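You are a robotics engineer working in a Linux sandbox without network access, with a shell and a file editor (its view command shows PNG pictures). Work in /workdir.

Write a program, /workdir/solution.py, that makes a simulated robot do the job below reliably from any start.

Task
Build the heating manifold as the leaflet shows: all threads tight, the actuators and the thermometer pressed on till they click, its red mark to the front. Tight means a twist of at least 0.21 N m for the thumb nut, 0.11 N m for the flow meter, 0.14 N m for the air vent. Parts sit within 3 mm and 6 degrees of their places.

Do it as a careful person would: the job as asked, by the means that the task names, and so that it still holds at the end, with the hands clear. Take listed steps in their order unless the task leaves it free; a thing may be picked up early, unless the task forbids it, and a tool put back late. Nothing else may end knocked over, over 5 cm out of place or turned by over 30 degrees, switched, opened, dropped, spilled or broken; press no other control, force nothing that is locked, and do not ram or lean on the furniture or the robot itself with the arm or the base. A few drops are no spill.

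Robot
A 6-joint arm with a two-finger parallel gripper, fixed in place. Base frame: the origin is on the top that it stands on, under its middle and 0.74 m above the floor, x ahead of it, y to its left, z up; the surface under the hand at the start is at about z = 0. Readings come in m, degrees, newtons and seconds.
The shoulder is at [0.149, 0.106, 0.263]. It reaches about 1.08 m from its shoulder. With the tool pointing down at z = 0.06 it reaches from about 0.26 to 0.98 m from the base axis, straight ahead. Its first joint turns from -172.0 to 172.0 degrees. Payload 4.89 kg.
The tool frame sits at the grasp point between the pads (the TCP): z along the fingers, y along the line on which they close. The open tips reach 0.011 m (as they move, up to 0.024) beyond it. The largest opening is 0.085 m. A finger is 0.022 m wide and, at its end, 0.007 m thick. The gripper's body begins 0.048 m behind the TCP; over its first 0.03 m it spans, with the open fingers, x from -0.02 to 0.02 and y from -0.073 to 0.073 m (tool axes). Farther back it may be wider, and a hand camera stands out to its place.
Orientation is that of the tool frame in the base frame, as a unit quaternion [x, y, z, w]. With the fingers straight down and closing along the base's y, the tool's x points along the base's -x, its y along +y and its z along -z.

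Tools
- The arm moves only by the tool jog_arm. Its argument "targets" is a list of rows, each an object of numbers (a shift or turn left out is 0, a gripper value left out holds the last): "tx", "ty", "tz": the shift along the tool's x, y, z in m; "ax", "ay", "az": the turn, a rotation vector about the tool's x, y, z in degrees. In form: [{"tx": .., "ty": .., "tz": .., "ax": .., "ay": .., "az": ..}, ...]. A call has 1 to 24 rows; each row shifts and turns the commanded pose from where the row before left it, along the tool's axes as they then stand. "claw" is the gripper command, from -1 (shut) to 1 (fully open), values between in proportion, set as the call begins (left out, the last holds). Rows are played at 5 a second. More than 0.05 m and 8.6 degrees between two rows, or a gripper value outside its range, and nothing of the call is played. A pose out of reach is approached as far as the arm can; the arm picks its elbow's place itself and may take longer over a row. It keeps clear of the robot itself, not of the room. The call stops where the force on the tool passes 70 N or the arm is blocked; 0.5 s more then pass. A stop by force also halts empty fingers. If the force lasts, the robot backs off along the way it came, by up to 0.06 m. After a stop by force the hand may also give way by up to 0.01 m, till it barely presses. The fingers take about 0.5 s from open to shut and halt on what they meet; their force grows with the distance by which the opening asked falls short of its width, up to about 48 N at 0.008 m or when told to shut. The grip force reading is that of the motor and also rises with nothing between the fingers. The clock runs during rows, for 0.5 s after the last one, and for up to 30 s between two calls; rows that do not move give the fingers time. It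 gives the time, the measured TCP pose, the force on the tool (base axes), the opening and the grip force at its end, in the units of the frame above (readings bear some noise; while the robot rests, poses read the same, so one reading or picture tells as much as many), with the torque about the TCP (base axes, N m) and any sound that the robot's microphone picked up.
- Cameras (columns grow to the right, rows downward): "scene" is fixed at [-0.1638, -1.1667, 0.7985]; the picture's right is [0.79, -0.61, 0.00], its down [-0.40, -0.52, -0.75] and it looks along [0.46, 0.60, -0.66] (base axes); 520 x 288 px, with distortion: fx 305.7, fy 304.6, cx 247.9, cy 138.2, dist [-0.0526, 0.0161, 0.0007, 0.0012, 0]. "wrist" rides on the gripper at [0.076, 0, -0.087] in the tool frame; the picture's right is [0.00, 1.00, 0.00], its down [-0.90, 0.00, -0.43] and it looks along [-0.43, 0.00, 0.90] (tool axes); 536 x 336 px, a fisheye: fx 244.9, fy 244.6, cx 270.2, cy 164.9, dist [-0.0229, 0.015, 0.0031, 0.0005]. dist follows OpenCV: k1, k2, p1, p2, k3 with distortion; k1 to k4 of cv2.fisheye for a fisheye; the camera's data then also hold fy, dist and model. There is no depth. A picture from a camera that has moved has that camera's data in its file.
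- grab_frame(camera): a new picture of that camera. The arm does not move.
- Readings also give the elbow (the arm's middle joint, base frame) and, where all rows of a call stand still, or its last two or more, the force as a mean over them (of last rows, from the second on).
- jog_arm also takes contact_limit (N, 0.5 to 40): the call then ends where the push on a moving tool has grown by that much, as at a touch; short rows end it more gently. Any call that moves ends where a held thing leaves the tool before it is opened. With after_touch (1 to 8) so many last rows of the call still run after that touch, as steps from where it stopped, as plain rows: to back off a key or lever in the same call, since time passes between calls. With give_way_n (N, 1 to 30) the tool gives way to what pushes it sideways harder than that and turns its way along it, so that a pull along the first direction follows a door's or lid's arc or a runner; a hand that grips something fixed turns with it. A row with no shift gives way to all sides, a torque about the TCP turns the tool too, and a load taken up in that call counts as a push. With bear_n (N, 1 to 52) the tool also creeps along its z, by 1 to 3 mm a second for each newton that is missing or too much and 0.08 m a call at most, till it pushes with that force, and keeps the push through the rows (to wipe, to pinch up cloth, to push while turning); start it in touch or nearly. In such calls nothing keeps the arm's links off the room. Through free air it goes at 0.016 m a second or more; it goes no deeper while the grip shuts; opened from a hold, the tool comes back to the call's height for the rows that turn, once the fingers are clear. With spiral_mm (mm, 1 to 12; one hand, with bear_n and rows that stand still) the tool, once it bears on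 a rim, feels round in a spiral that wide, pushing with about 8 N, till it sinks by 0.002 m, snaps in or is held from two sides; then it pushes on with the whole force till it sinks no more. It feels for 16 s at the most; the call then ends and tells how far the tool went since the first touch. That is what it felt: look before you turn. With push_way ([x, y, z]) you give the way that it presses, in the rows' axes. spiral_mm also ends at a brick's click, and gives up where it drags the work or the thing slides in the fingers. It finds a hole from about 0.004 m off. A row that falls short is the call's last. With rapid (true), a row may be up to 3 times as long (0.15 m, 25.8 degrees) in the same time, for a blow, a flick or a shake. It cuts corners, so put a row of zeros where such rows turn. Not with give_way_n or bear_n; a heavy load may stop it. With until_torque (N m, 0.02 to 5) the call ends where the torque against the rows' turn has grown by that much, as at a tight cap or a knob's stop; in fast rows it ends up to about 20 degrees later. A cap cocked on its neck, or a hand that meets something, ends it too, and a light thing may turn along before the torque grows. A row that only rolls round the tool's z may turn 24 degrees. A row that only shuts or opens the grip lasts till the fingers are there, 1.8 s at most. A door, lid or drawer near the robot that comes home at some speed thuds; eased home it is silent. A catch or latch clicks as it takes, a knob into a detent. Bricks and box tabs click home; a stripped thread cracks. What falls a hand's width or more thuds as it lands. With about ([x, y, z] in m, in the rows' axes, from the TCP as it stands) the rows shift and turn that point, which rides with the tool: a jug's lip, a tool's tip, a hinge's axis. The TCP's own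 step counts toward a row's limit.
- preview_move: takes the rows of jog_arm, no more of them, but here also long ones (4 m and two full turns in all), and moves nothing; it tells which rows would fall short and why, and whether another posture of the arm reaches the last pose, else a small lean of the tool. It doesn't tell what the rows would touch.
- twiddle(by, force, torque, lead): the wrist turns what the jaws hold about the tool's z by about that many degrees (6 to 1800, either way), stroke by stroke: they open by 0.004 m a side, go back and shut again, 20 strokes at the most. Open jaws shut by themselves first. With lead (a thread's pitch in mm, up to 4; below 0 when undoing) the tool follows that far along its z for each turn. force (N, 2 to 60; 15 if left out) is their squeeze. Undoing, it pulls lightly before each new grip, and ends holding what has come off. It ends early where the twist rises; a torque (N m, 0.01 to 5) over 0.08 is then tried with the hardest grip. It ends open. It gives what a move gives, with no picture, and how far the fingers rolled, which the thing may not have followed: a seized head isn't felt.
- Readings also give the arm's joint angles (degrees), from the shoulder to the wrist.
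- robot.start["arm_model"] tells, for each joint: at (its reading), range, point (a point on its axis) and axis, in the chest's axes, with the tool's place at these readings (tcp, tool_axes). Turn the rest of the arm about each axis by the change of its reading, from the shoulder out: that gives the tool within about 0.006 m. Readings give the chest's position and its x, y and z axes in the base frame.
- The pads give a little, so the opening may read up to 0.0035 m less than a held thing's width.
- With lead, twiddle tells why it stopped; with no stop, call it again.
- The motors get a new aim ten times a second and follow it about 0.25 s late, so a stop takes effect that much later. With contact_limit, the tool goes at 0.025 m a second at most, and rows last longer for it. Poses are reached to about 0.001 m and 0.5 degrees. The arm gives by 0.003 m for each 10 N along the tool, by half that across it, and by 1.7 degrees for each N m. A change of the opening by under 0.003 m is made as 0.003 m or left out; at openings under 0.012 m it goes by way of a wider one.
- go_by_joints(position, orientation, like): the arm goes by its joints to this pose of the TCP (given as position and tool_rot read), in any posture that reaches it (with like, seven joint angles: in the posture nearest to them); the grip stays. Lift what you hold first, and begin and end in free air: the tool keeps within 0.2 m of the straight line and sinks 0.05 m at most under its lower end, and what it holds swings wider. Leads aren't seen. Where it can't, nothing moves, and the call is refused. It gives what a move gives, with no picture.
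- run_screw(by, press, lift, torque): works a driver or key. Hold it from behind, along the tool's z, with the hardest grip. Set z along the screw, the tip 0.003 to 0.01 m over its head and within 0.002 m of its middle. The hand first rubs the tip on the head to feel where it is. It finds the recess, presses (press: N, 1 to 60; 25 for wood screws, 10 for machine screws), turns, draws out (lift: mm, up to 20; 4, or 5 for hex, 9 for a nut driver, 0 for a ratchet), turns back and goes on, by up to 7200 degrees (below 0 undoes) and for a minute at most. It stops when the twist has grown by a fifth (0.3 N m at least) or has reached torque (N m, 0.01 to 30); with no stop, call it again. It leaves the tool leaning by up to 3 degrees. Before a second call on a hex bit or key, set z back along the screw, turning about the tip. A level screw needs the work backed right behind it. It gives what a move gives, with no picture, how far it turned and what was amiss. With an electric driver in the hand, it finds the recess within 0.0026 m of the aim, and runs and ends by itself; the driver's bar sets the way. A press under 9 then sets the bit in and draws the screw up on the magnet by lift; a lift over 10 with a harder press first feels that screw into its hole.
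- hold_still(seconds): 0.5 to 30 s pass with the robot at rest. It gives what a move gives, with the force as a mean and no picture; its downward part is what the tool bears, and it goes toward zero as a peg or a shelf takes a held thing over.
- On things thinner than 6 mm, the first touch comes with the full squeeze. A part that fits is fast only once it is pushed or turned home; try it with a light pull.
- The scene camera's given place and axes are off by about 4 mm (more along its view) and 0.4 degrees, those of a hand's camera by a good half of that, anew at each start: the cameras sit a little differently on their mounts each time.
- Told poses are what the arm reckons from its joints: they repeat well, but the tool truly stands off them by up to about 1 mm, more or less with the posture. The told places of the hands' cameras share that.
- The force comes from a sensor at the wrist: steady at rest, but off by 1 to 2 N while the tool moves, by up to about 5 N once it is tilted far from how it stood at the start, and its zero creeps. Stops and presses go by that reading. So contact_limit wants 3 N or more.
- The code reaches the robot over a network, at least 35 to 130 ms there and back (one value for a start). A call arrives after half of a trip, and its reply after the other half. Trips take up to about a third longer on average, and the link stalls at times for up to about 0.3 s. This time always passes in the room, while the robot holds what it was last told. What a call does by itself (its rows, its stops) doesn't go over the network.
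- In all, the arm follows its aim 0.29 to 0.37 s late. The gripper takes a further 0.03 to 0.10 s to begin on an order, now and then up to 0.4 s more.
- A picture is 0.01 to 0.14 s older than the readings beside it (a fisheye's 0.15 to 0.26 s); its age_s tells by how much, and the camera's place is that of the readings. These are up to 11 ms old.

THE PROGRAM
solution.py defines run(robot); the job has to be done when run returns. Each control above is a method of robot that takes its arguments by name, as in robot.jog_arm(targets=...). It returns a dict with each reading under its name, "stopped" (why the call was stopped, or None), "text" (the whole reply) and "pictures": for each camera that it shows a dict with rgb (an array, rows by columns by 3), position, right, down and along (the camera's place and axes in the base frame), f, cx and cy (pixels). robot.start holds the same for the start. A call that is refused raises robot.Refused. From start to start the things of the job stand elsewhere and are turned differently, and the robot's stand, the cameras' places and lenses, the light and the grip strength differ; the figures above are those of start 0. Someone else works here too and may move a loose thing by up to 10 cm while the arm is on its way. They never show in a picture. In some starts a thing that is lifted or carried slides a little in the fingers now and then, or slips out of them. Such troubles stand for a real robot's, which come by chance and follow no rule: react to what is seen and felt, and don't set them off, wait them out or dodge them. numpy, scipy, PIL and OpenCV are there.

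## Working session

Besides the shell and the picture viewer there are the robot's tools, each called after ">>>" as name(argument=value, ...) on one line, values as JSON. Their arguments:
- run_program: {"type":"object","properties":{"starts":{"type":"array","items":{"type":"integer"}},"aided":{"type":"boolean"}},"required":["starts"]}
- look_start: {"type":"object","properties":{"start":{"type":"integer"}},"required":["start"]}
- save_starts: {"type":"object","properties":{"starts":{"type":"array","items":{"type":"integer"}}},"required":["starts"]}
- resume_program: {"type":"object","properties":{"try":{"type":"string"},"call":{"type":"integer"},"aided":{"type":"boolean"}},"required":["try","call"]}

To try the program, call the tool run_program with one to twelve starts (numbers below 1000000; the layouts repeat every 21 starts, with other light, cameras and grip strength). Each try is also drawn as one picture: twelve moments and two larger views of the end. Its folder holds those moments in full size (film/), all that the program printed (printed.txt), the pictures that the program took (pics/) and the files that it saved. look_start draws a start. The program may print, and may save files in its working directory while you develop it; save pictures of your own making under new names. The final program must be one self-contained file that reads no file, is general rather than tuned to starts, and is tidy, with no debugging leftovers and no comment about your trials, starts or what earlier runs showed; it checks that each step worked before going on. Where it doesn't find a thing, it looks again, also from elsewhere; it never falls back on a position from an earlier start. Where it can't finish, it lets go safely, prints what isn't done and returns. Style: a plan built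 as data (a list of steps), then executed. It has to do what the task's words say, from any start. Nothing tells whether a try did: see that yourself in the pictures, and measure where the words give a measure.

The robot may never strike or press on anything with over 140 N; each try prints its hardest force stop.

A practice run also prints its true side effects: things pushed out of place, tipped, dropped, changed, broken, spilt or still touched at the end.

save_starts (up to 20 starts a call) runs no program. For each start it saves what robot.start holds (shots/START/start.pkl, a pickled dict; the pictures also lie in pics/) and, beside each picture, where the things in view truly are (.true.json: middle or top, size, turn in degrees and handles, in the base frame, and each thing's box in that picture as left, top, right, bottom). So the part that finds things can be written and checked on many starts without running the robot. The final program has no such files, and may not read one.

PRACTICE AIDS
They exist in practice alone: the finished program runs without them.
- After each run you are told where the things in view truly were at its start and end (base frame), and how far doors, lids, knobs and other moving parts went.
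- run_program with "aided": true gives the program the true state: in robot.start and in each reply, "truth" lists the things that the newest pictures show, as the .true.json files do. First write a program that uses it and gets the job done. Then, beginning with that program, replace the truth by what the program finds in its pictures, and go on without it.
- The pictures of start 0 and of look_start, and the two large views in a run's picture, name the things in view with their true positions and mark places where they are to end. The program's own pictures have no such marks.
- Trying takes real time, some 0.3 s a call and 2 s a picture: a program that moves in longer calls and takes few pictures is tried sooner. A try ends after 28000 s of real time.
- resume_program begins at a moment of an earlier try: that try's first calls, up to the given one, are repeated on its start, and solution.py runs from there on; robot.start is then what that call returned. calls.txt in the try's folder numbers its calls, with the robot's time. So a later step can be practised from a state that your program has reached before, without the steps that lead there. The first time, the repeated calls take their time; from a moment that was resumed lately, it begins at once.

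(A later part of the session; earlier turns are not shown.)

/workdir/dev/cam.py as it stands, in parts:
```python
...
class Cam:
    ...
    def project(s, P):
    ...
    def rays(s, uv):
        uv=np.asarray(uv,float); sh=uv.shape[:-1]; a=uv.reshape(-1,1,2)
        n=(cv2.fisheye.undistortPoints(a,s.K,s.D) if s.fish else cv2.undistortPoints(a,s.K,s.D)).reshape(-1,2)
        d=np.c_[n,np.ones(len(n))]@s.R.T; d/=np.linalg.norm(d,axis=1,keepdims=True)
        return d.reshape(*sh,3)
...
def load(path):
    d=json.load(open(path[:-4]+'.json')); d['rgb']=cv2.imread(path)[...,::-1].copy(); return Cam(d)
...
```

```bash
cd /workdir; cat > dev/sheet.py <<'EOF'
import pickle,cv2,numpy as np,sys
def sheet(ims,cols,path):
    h=max(i.shape[0] for i in ims);w=max(i.shape[1] for i in ims)
    ims=[np.pad(i,((0,h-i.shape[0]),(0,w-i.shape[1]),(0,0))) for i in ims]
    while len(ims)%cols: ims.append(np.zeros_like(ims[0]))
    cv2.imwrite(path,np.vstack([np.hstack(ims[r:r+cols]) for r in range(0,len(ims),cols)]))
EOF
cd dev; python3 -c "
from sheet import *
s=pickle.load(open('../runs/004_start0/shots.pkl','rb'))
ims=[]
for r in s[:-1]:
    im=r['pictures']['wrist']['rgb'][...,::-1][30:250,110:430]
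    im=cv2.resize(im,None,fx=2.5,fy=2.5,interpolation=cv2.INTER_CUBIC); cv2.putText(im,r['name'],(5,20),0,0.7,(255,0,255),2); ims.append(im)
for k in range(0,len(ims),6): sheet(ims[k:k+6],2,f'../v/p{k//6}.png')
"; head -30 ../runs/004_start0/printed.txt | cut -c1-150
```

```text
go [ 0.35 -0.3   0.3 ] err [-0.2  0.8  0.8] [ 0.11 -0.34 -0.11] F [0.0, 0.0, -0.1] open 0.0852 t 1.7 J [-64.8, -9.9, 0.0, 120.7, 111.0, 89.8, -64.9]
go [ 0.351  -0.24    0.1988] err [-0.3  0.5 -0.6] [-0.16  0.52  0.2 ] F [0.1, 0.0, 0.2] open 0.0852 t 3.1 J [-48.0, 5.2, 0.0, 122.4, 109.5, 109.0, -44
go [ 0.351  -0.24    0.1988] err [ 0.3 -0.6 -0.4] [-0.14 -0.32  0.09] F [0.3, -0.6, 0.4] open 0.0852 t 4.0 J [-48.3, 4.9, 0.0, 122.6, 110.0, 108.4, -4
go [ 0.281  -0.24    0.1288] err [-0.1 -0.1  0.6] [ 0.27  0.04 -0.17] F [0.3, -0.2, 0.5] open 0.0852 t 5.3 J [-55.7, 6.3, 0.0, 136.4, 127.9, 111.0, -5
go [ 0.281  -0.24    0.1288] err [-0.1 -0.1 -0.5] [ 0.39  0.04 -0.15] F [0.3, -0.6, 0.6] open 0.0852 t 6.1 J [-55.7, 6.5, 0.0, 136.5, 128.2, 111.1, -5
go [ 0.421  -0.24    0.1288] err [ 0.5 -1.2  0. ] [-0.47  0.27  0.01] F [-0.5, -0.4, 0.5] open 0.0852 t 7.6 J [-42.3, 19.6, 0.0, 116.4, 116.0, 106.6, 
go [ 0.421  -0.24    0.1288] err [-0.3 -0.4  0.5] [-0.27 -0.21  0.17] F [-0.4, -0.7, 0.5] open 0.0852 t 8.4 J [-42.4, 19.2, 0.0, 117.0, 116.8, 106.5, 
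go [ 0.387  -0.08    0.0774] err [-0.7  1.1 -0.7] [ 0.46  0.11 -0.23] F [-0.2, -0.1, -0.1] open 0.0852 t 10.0 J [-36.8, 8.7, 0.0, 149.8, 158.8, 90.4, 
go [ 0.387  -0.08    0.0774] err [ 0.5 -0.2 -0.7] [-0.11 -0.34 -0.23] F [-0.2, 0.0, 0.0] open 0.0852 t 10.8 J [-37.4, 8.7, 0.0, 149.8, 158.7, 89.7, -3
go [ 0.35 -0.2   0.3 ] err [-0.2 -1.2  0.5] [-0.34  0.34  0.34] F [-0.2, 0.0, -0.6] open 0.0852 t 12.7 J [-57.0, -20.0, 0.0, 127.7, 107.3, 90.1, -56.8
go [ 0.32   -0.3238  0.1304] err [ 0.6 -0.2 -0.5] [0.25 0.09 0.03] F [-0.3, -0.1, -1.1] open 0.0852 t 15.9 J [-74.2, 15.9, 0.0, 120.0, 111.9, 83.3, -1
go [ 0.32   -0.3238  0.1304] err [-0.1  0.7  1. ] [ 0.09  0.19 -0.35] F [-0.4, 0.1, -0.6] open 0.0852 t 16.8 J [-74.1, 15.7, 0.0, 120.1, 111.7, 83.4, 
go [ 0.35 -0.3   0.3 ] err [ 1.7 -0.9 -0.6] [0.   0.23 0.23] F [-0.3, 0.0, -0.6] open 0.0852 t 19.9 J [-64.4, -9.2, 0.0, 120.3, 110.9, 90.2, -64.2]
go [ 0.351  -0.51    0.1788] err [-0.3  0.2 -1.5] [-0.2   0.15 -0.16] F [0.3, 0.0, 0.3] open 0.0852 t 21.7 J [-64.2, 29.3, 0.0, 94.3, 111.6, 112.9, -6
go [ 0.351  -0.51    0.1788] err [-0.2  0.6  0.6] [-0.09  0.04 -0.14] F [-0.2, 0.1, 0.0] open 0.0852 t 22.6 J [-64.2, 29.0, 0.0, 94.5, 111.6, 112.9, -
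go [ 0.351  -0.4     0.1088] err [ 0.5 -0.9 -0.7] [ 0.36 -0.32 -0.04] F [-0.2, -0.3, 0.4] open 0.0852 t 23.9 J [-59.2, 26.3, 0.0, 112.2, 125.3, 111.7,
go [ 0.351  -0.4     0.1088] err [-0.4 -0.7  0.3] [-0.09  0.04 -0.14] F [0.3, -0.7, 0.5] open 0.0852 t 24.8 J [-59.2, 26.3, 0.0, 111.9, 124.5, 111.8, 
go [ 0.351  -0.63    0.1088] err [-1.  -0.1  0.1] [-0.32  0.15  0.4 ] F [0.5, -0.1, 0.1] open 0.0852 t 26.7 J [-68.3, 46.0, 0.0, 77.0, 112.6, 113.6, -
go [ 0.351  -0.63    0.1088] err [-0.4  1.1  0.1] [ 0.03  0.15 -0.11] F [0.2, 0.0, 0.1] open 0.0852 t 27.5 J [-68.2, 45.8, 0.0, 77.5, 113.2, 113.7, -6
go [ 0.2859 -0.51    0.1276] err [ 0.1 -0.9 -0.3] [ 0.42 -0.17 -0.29] F [-0.4, 0.3, -1.3] open 0.0852 t 29.4 J [-86.8, 22.4, 0.0, 116.9, 140.6, 74.9, 
go [ 0.2859 -0.51    0.1276] err [ 0.1  0.5 -0.5] [-0.3  -0.06  0.39] F [-0.5, 0.1, -1.4] open 0.0852 t 30.3 J [-86.7, 22.4, 0.0, 116.6, 139.6, 75.0, 
go [ 0.32 -0.5   0.25] err [0.1 0.5 0.4] [ 0.08 -0.24 -0.32] F [-0.5, -0.2, -0.8] open 0.0852 t 33.5 J [-76.2, 13.6, 0.0, 104.4, 118.2, 90.1, 13.5]
go [ 0.32   -0.6154  0.1048] err [ 0.1  0.3 -0.5] [0.   0.37 0.  ] F [0.3, 0.1, 0.3] open 0.0852 t 35.1 J [-77.5, 35.1, 0.0, 104.2, 153.6, 93.1, 12.1]
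go [ 0.32   -0.6154  0.1048] err [-0.1  0.5  0.3] [-0.09 -0.53 -0.07] F [-0.1, 0.6, -0.1] open 0.0852 t 36.0 J [-77.5, 34.9, 0.0, 104.8, 154.8, 93.2, 
go [ 0.26   -0.6817  0.1177] err [-0.5 -0.2 -0.5] [ 0.06  0.25 -0.1 ] F [0.1, 0.3, 0.2] open 0.0852 t 37.3 J [-83.6, 37.7, 0.0, 103.0, 165.3, 92.7, 5.
go [ 0.26   -0.6817  0.1177] err [-0.1  0.1 -0.6] [ 0.14  0.17 -0.11] F [0.1, 0.4, 0.0] open 0.0852 t 38.1 J [-83.6, 37.8, 0.0, 103.1, 165.5, 92.8, 5.
go [ 0.38   -0.6817  0.1177] err [ 0.6 -0.5  0.9] [-0.15 -0.07  0.45] F [0.1, 0.3, 0.2] open 0.0852 t 39.6 J [-72.8, 42.0, 0.0, 93.9, 160.1, 97.1, 16.
go [ 0.38   -0.6817  0.1177] err [-0.4  0.1 -0.1] [-0.05  0.17 -0.24] F [0.1, 0.4, 0.1] open 0.0852 t 40.4 J [-72.8, 42.0, 0.0, 93.9, 159.8, 97.1, 15.
go [ 0.4    -0.746   0.1088] err [-0.8  1.5  0.1] [-0.21 -0.83  0.2 ] F [-0.9, -0.4, -1.1] open 0.0852 t 42.8 J [-76.6, 80.2, 0.0, 4.7, 61.0, 84.3, 12
go [ 0.4    -0.746   0.1088] err [-0.9  1.6  0. ] [-0.13 -0.75  0.22] F [-0.8, -0.5, -1.1] open 0.0852 t 43.6 J [-76.6, 80.3, 0.0, 4.7, 60.9, 84.3, 12
```

View /workdir/v/p0.png

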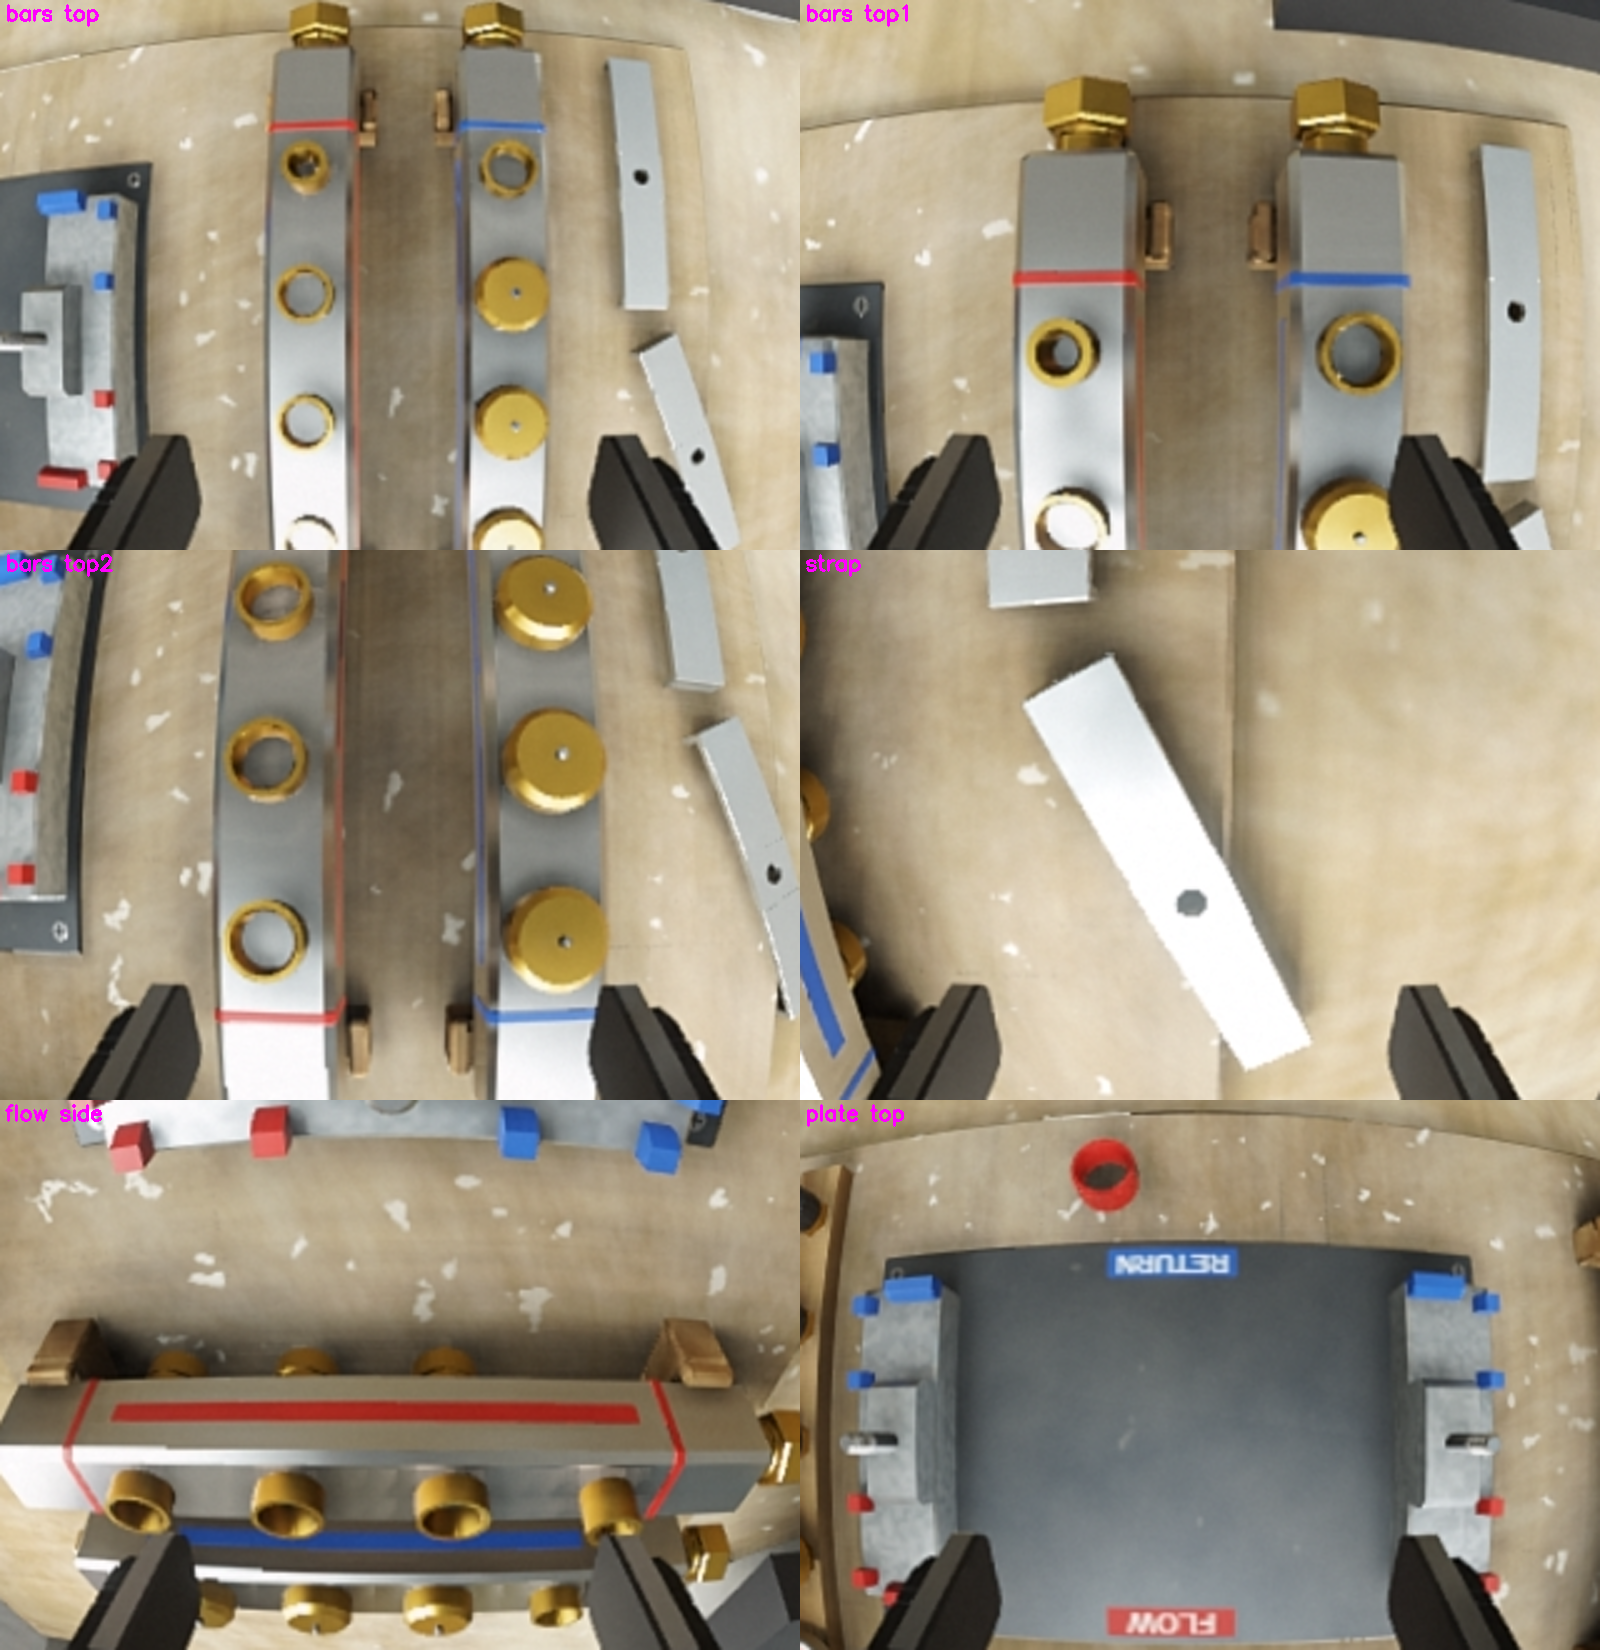

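View /workdir/v/p1.png

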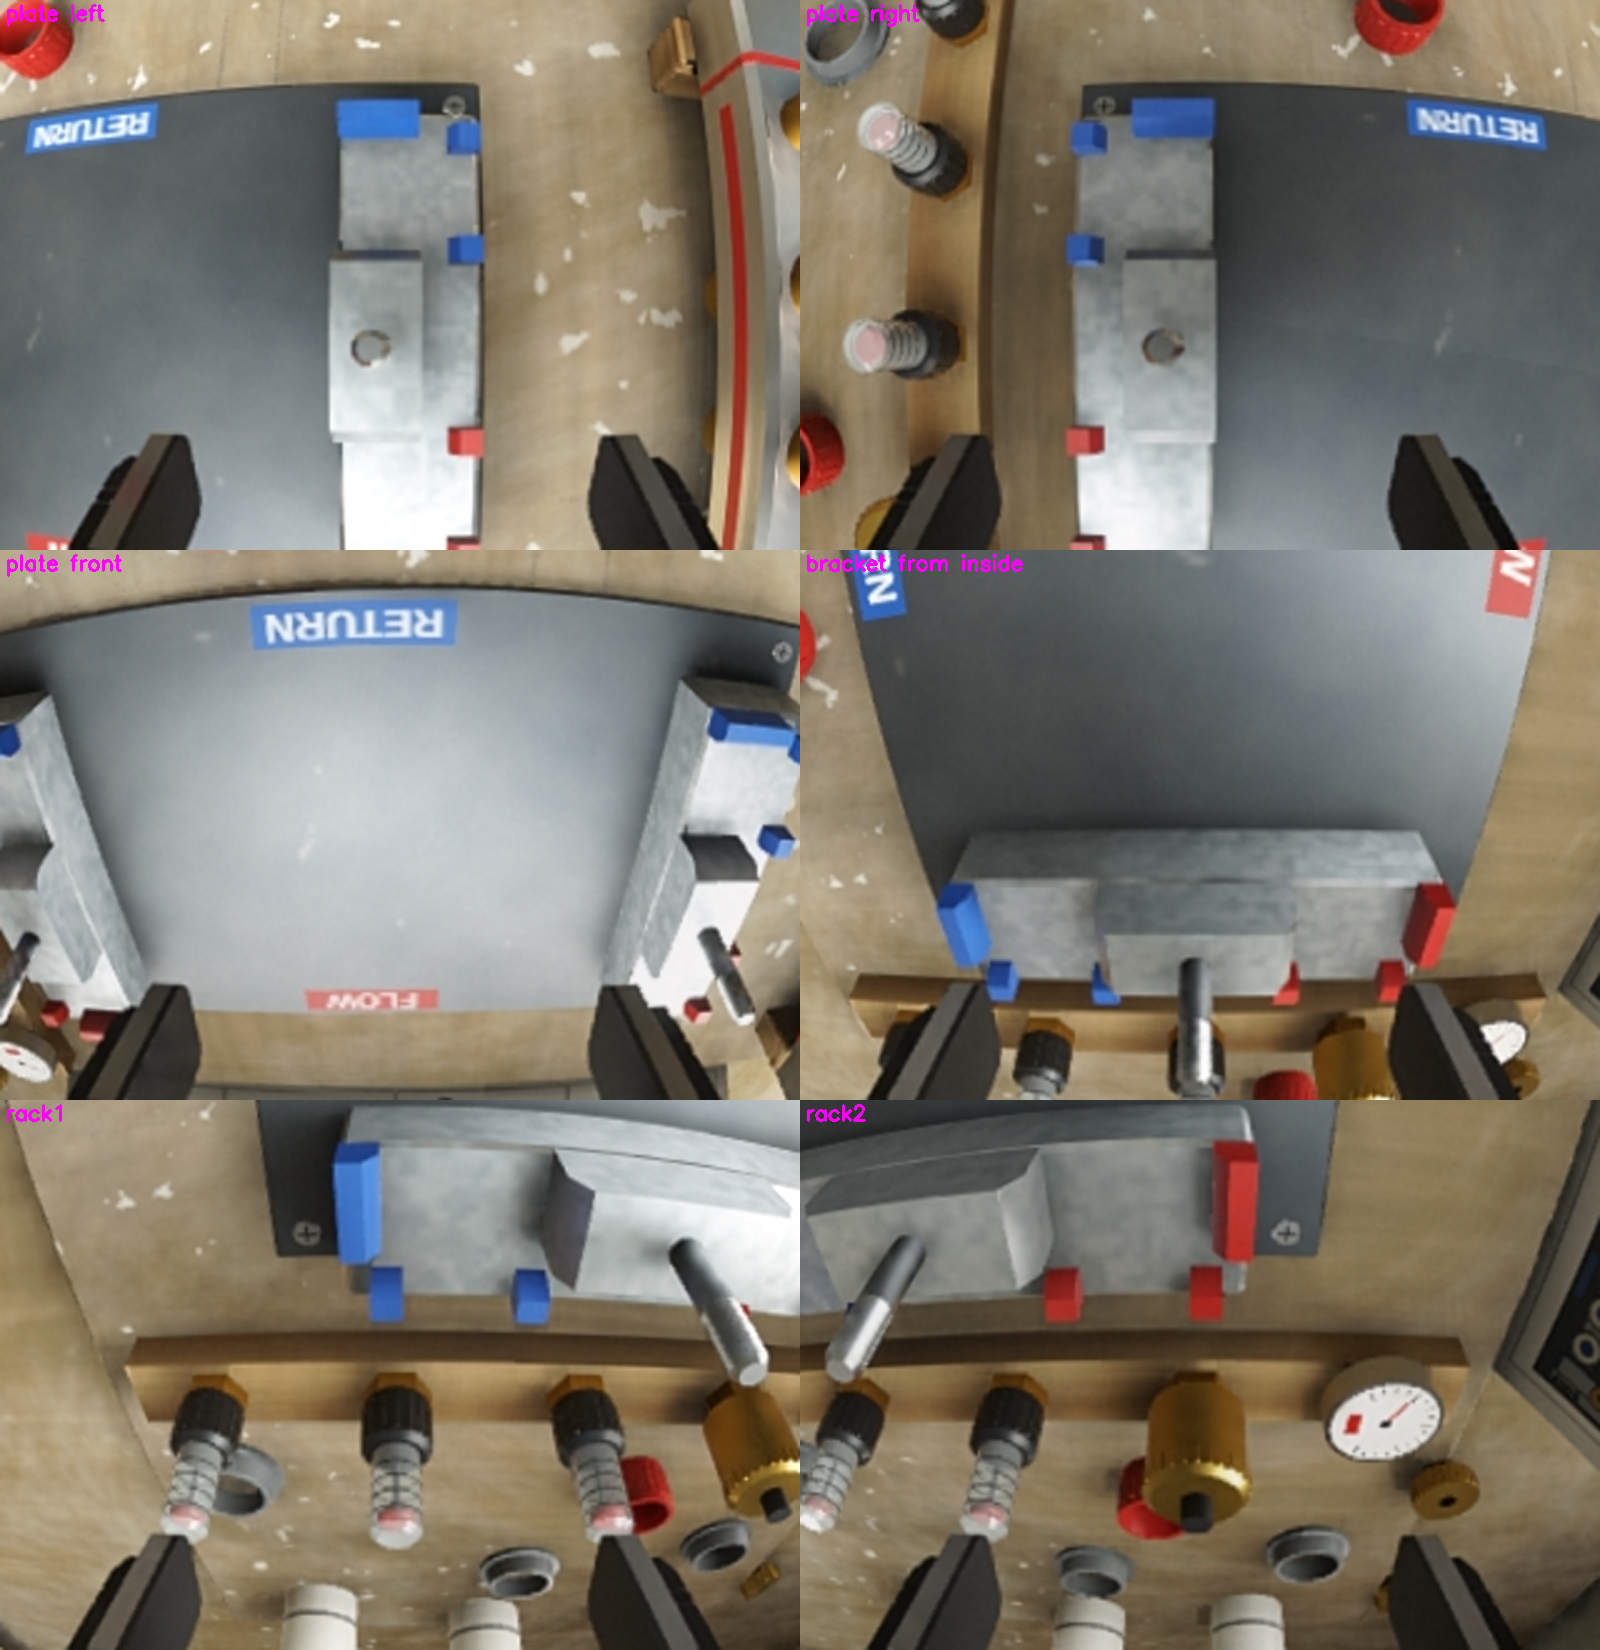

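View /workdir/v/p2.png

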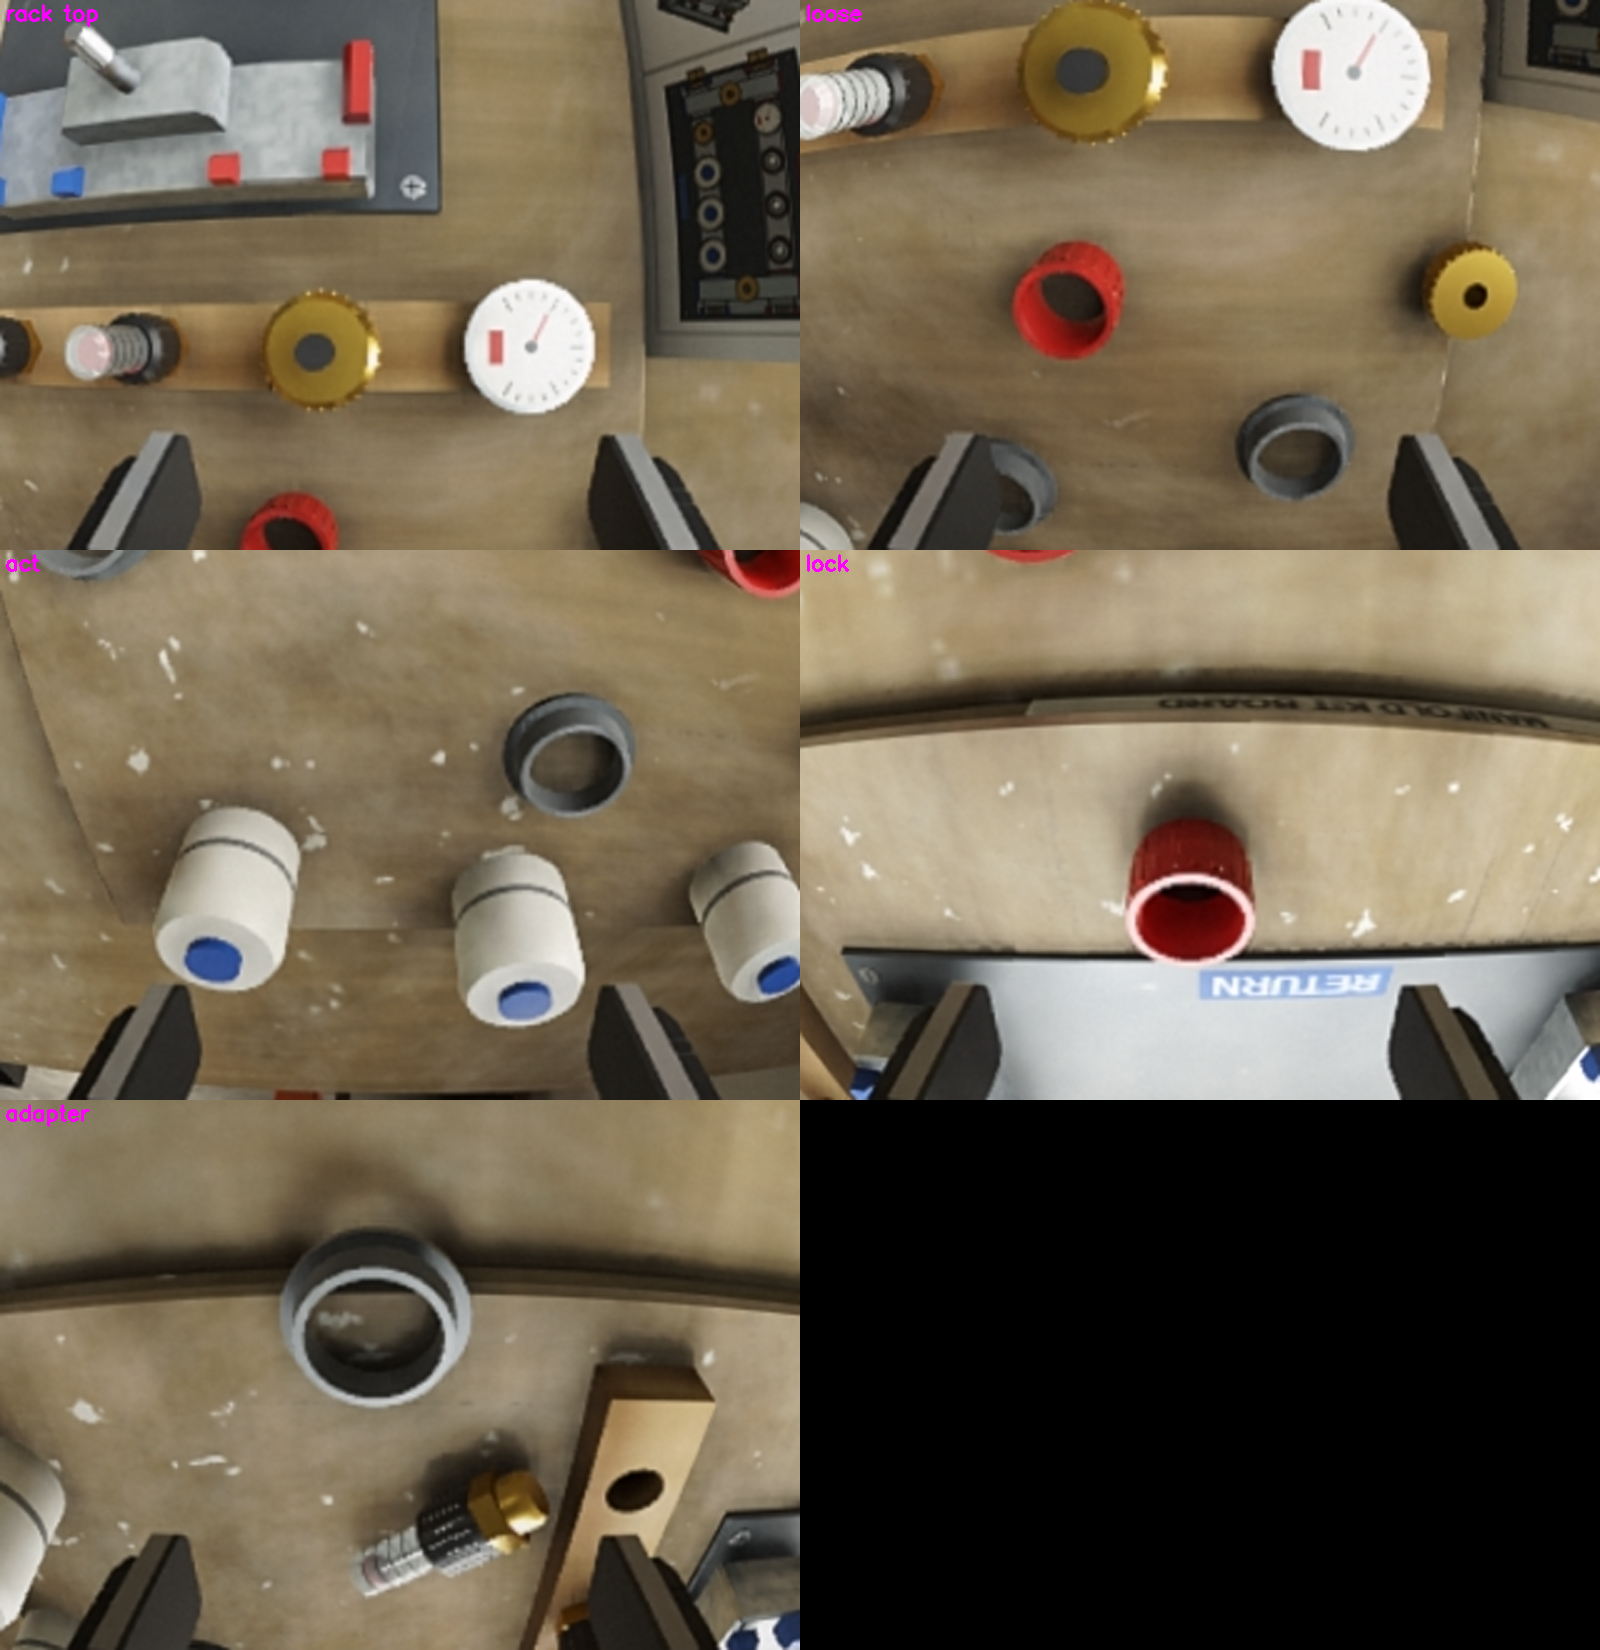

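View /workdir/runs/004_start0/film.png

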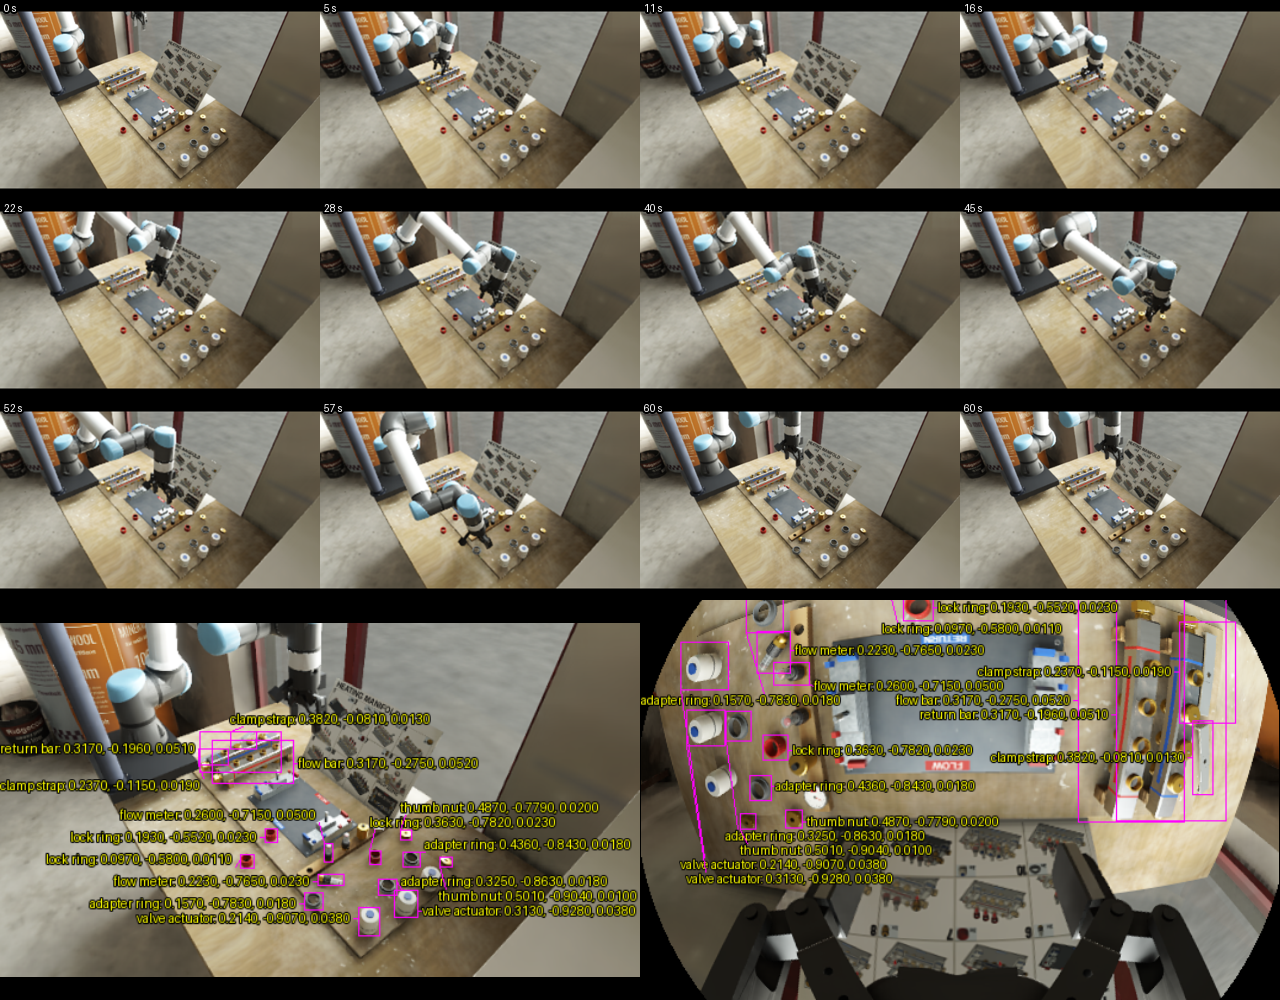

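```bash
cd /workdir/dev; cat > ba.py <<'EOF'
from cam import *
from scipy.optimize import least_squares
from scipy.spatial.transform import Rotation as Rot
import copy
def adj(c,x):
    c=copy.copy(c); c.p=c.p+c.R@x[:3]; c.R=c.R@Rot.from_rotvec(x[3:6]).as_matrix(); return c
def ortho(c,z,x0,x1,y0,y1,res):
    X,Y=np.meshgrid(np.arange(x0,x1,res),np.arange(y1,y0,-res))
    P=np.stack([X,Y,np.full_like(X,z)],-1); m=c.project(P).astype(np.float32)
    return cv2.remap(c.rgb,m[...,0],m[...,1],cv2.INTER_CUBIC),m
if __name__=='__main__':
    s=pickle.load(open('../runs/004_start0/shots.pkl','rb'))[:-1]
    cams=[Cam(r['pictures']['wrist']) for r in s]
    sift=cv2.SIFT_create(contrastThreshold=0.01);F=[]
    for c in cams:
        o,m=ortho(c,0.012,0.1,0.55,-1.0,0,0.0007)
        mask=((m[...,0]>60)&(m[...,0]<476)&(m[...,1]>5)&(m[...,1]<195)).astype(np.uint8)
        k,d=sift.detectAndCompute(cv2.cvtColor(o,cv2.COLOR_RGB2GRAY),mask)
        pt=np.array([q.pt for q in k]); P=np.c_[0.1+pt[:,0]*0.0007,-pt[:,1]*0.0007,np.full(len(pt),0.012)]
        F.append((P,c.project(P),d))
    M=[]
    for i in range(len(cams)):
        for j in range(i):
            for a,b in cv2.BFMatcher().knnMatch(F[i][2],F[j][2],k=2):
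                if a.distance<0.65*b.distance and np.linalg.norm(F[i][0][a.queryIdx]-F[j][0][a.trainIdx])<0.008:
                    M.append((i,j,*F[i][1][a.queryIdx],*F[j][1][a.trainIdx]))
    M=np.array(M);print(len(M))
    n=len(cams)
    loc=[np.array([cams[int(m[k])].rays(m[2+2*k:4+2*k])@cams[int(m[k])].R for m in M]) for k in (0,1)]
    def res(x,per):
        cs=[adj(c,x[:6]) for c in cams]
        if per: cs=[adj(c,x[6+6*i:12+6*i]) for i,c in enumerate(cs)]
        Rs=np.array([c.R for c in cs]);ps=np.array([c.p for c in cs]);I=M[:,0].astype(int);J=M[:,1].astype(int)
        a=np.einsum('nij,nj->ni',Rs[I],loc[0]);b=np.einsum('nij,nj->ni',Rs[J],loc[1])
        nn=np.cross(a,b);e=np.sum(nn*(ps[I]-ps[J]),1)/np.linalg.norm(nn,axis=1)*1000
        return np.r_[e,x[6:]*np.tile([300,300,300,100,100,100],n)] if per else e
    print('before',np.median(abs(res(np.zeros(6),0))))
    r=least_squares(res,np.zeros(6),args=(0,),loss='cauchy',f_scale=0.3,x_scale=1e-3);print(r.x*1000,np.median(abs(r.fun)))
    r2=least_squares(res,np.r_[r.x,np.zeros(6*n)],args=(1,),loss='cauchy',f_scale=0.3,x_scale=1e-3);print(r2.x[:6]*1000,np.median(abs(r2.fun)));print(np.round(r2.x[6:].reshape(-1,6)*1000,1))
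    pickle.dump([adj(adj(c,r2.x[:6]),r2.x[6+6*i:12+6*i]) for i,c in enumerate(cams)],open('cams004.pkl','wb'))
EOF
time python3 ba.py
```

```text
1319
before 0.5978472059636101
[ 1.82448093 -1.72951301 -2.41859521 -1.23147979  0.08344225  0.28101497] 0.20921444648117618
[ 2.21875994 -1.73116041 -2.75077736 -2.53322675 -1.94967307  0.74745464] 0.1321770129977689
[[ 0.1  0.1  0.2  0.7 -0.3 -0.2]
 [-0.4  0.2  0.4  0.9  1.4  0.4]
 [-0.5 -0.3  0.1 -0.9 -0.8  0.7]
 [-0.4 -0.2  0.2  0.3 -0.6  0.3]
 [ 0.   0.1 -0.1  0.1  0.1 -2.3]
 [ 0.3 -0.1 -0.1  0.3  0.9  0.6]
 [ 0.2 -0.3 -0.   0.1 -0.8 -0.1]
 [-0.4  0.5 -0.3  3.3  2.2  0.8]
 [ 0.1 -0.1 -0.1 -1.5  0.6 -0.8]
 [-0.5  0.1 -0.2  1.5  1.8 -0.6]
 [-0.1 -0.2  0.1 -0.  -0.4  0.2]
 [ 0.2  0.9 -0.1 -1.  -1.6  3.5]
 [ 0.3  0.1  0.1  1.5 -1.3  0.1]
 [ 0.1 -0.1 -0.2 -0.3 -0.1 -0.6]
 [ 0.1 -0.1 -0.2 -0.8 -2.1 -1.5]
 [ 0.4  0.2  0.2 -1.1  0.1  0.3]
 [ 0.1 -0.1  0.  -1.5  1.4  0.3]]
real	0m9.642s
user	0m9.300s
sys	0m1.108s
```

```bash
cd /workdir/dev; cat > meas.py <<'EOF'
from cam import *
from sheet import sheet
def plane(c,o,eu,ev,u0,u1,v0,v1,sc,title='',step=5):
    """view of the plane o+u*eu+v*ev (mm), sc px per mm"""
    U,V=np.meshgrid(np.arange(u0,u1,1/sc),np.arange(v1,v0,-1/sc))
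    P=(np.array(o,float)+U[...,None]*np.array(eu)+V[...,None]*np.array(ev))/1000
    m=c.project(P).astype(np.float32)
    im=cv2.remap(c.rgb[...,::-1],m[...,0],m[...,1],cv2.INTER_CUBIC); g=im.copy()
    for u in range(int(np.ceil(u0/step))*step,int(u1),step):
        x=int(round((u-u0)*sc)); cv2.line(g,(x,0),(x,9999),(0,255,0) if u%10==0 else (255,255,0),1)
    for v in range(int(np.ceil(v0/step))*step,int(v1),step):
        y=int(round((v1-v)*sc)); cv2.line(g,(0,y),(9999,y),(0,255,0) if v%10==0 else (255,255,0),1)
    im=cv2.addWeighted(im,0.75,g,0.25,0)
    for u in range(int(np.ceil(u0/10))*10,int(u1),10): cv2.putText(im,str(u),(int((u-u0)*sc)-8,im.shape[0]-4),0,0.4,(255,0,255),1)
    for v in range(int(np.ceil(v0/10))*10,int(v1),10): cv2.putText(im,str(v),(0,int((v1-v)*sc)+4),0,0.4,(255,0,255),1)
    cv2.putText(im,title,(40,15),0,0.55,(255,0,255),2)
    return im
X,Y,Z=np.eye(3)
EOF
python3 -c "
from meas import *
C=pickle.load(open('cams004.pkl','rb'))
o=np.array([320,-515,0])
ims=[plane(C[7],o+Z*15,X,Y,-100,100,-160,-80,7,'right z15'),plane(C[7],o+Z*38,X,Y,-100,100,-160,-80,7,'right z38'),]
sheet(ims,1,'../v/m0.png')
ims=[plane(C[9],o+Y*-102,X,Z,-90,90,5,110,7,'bracket y-102')]
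ims+=[plane(C[4],[320,-275-16,0],X,Z,-160,160,5,100,4.5,'flow side')]
sheet(ims,1,'../v/m1.png')
"
```

```text
(no output)
```

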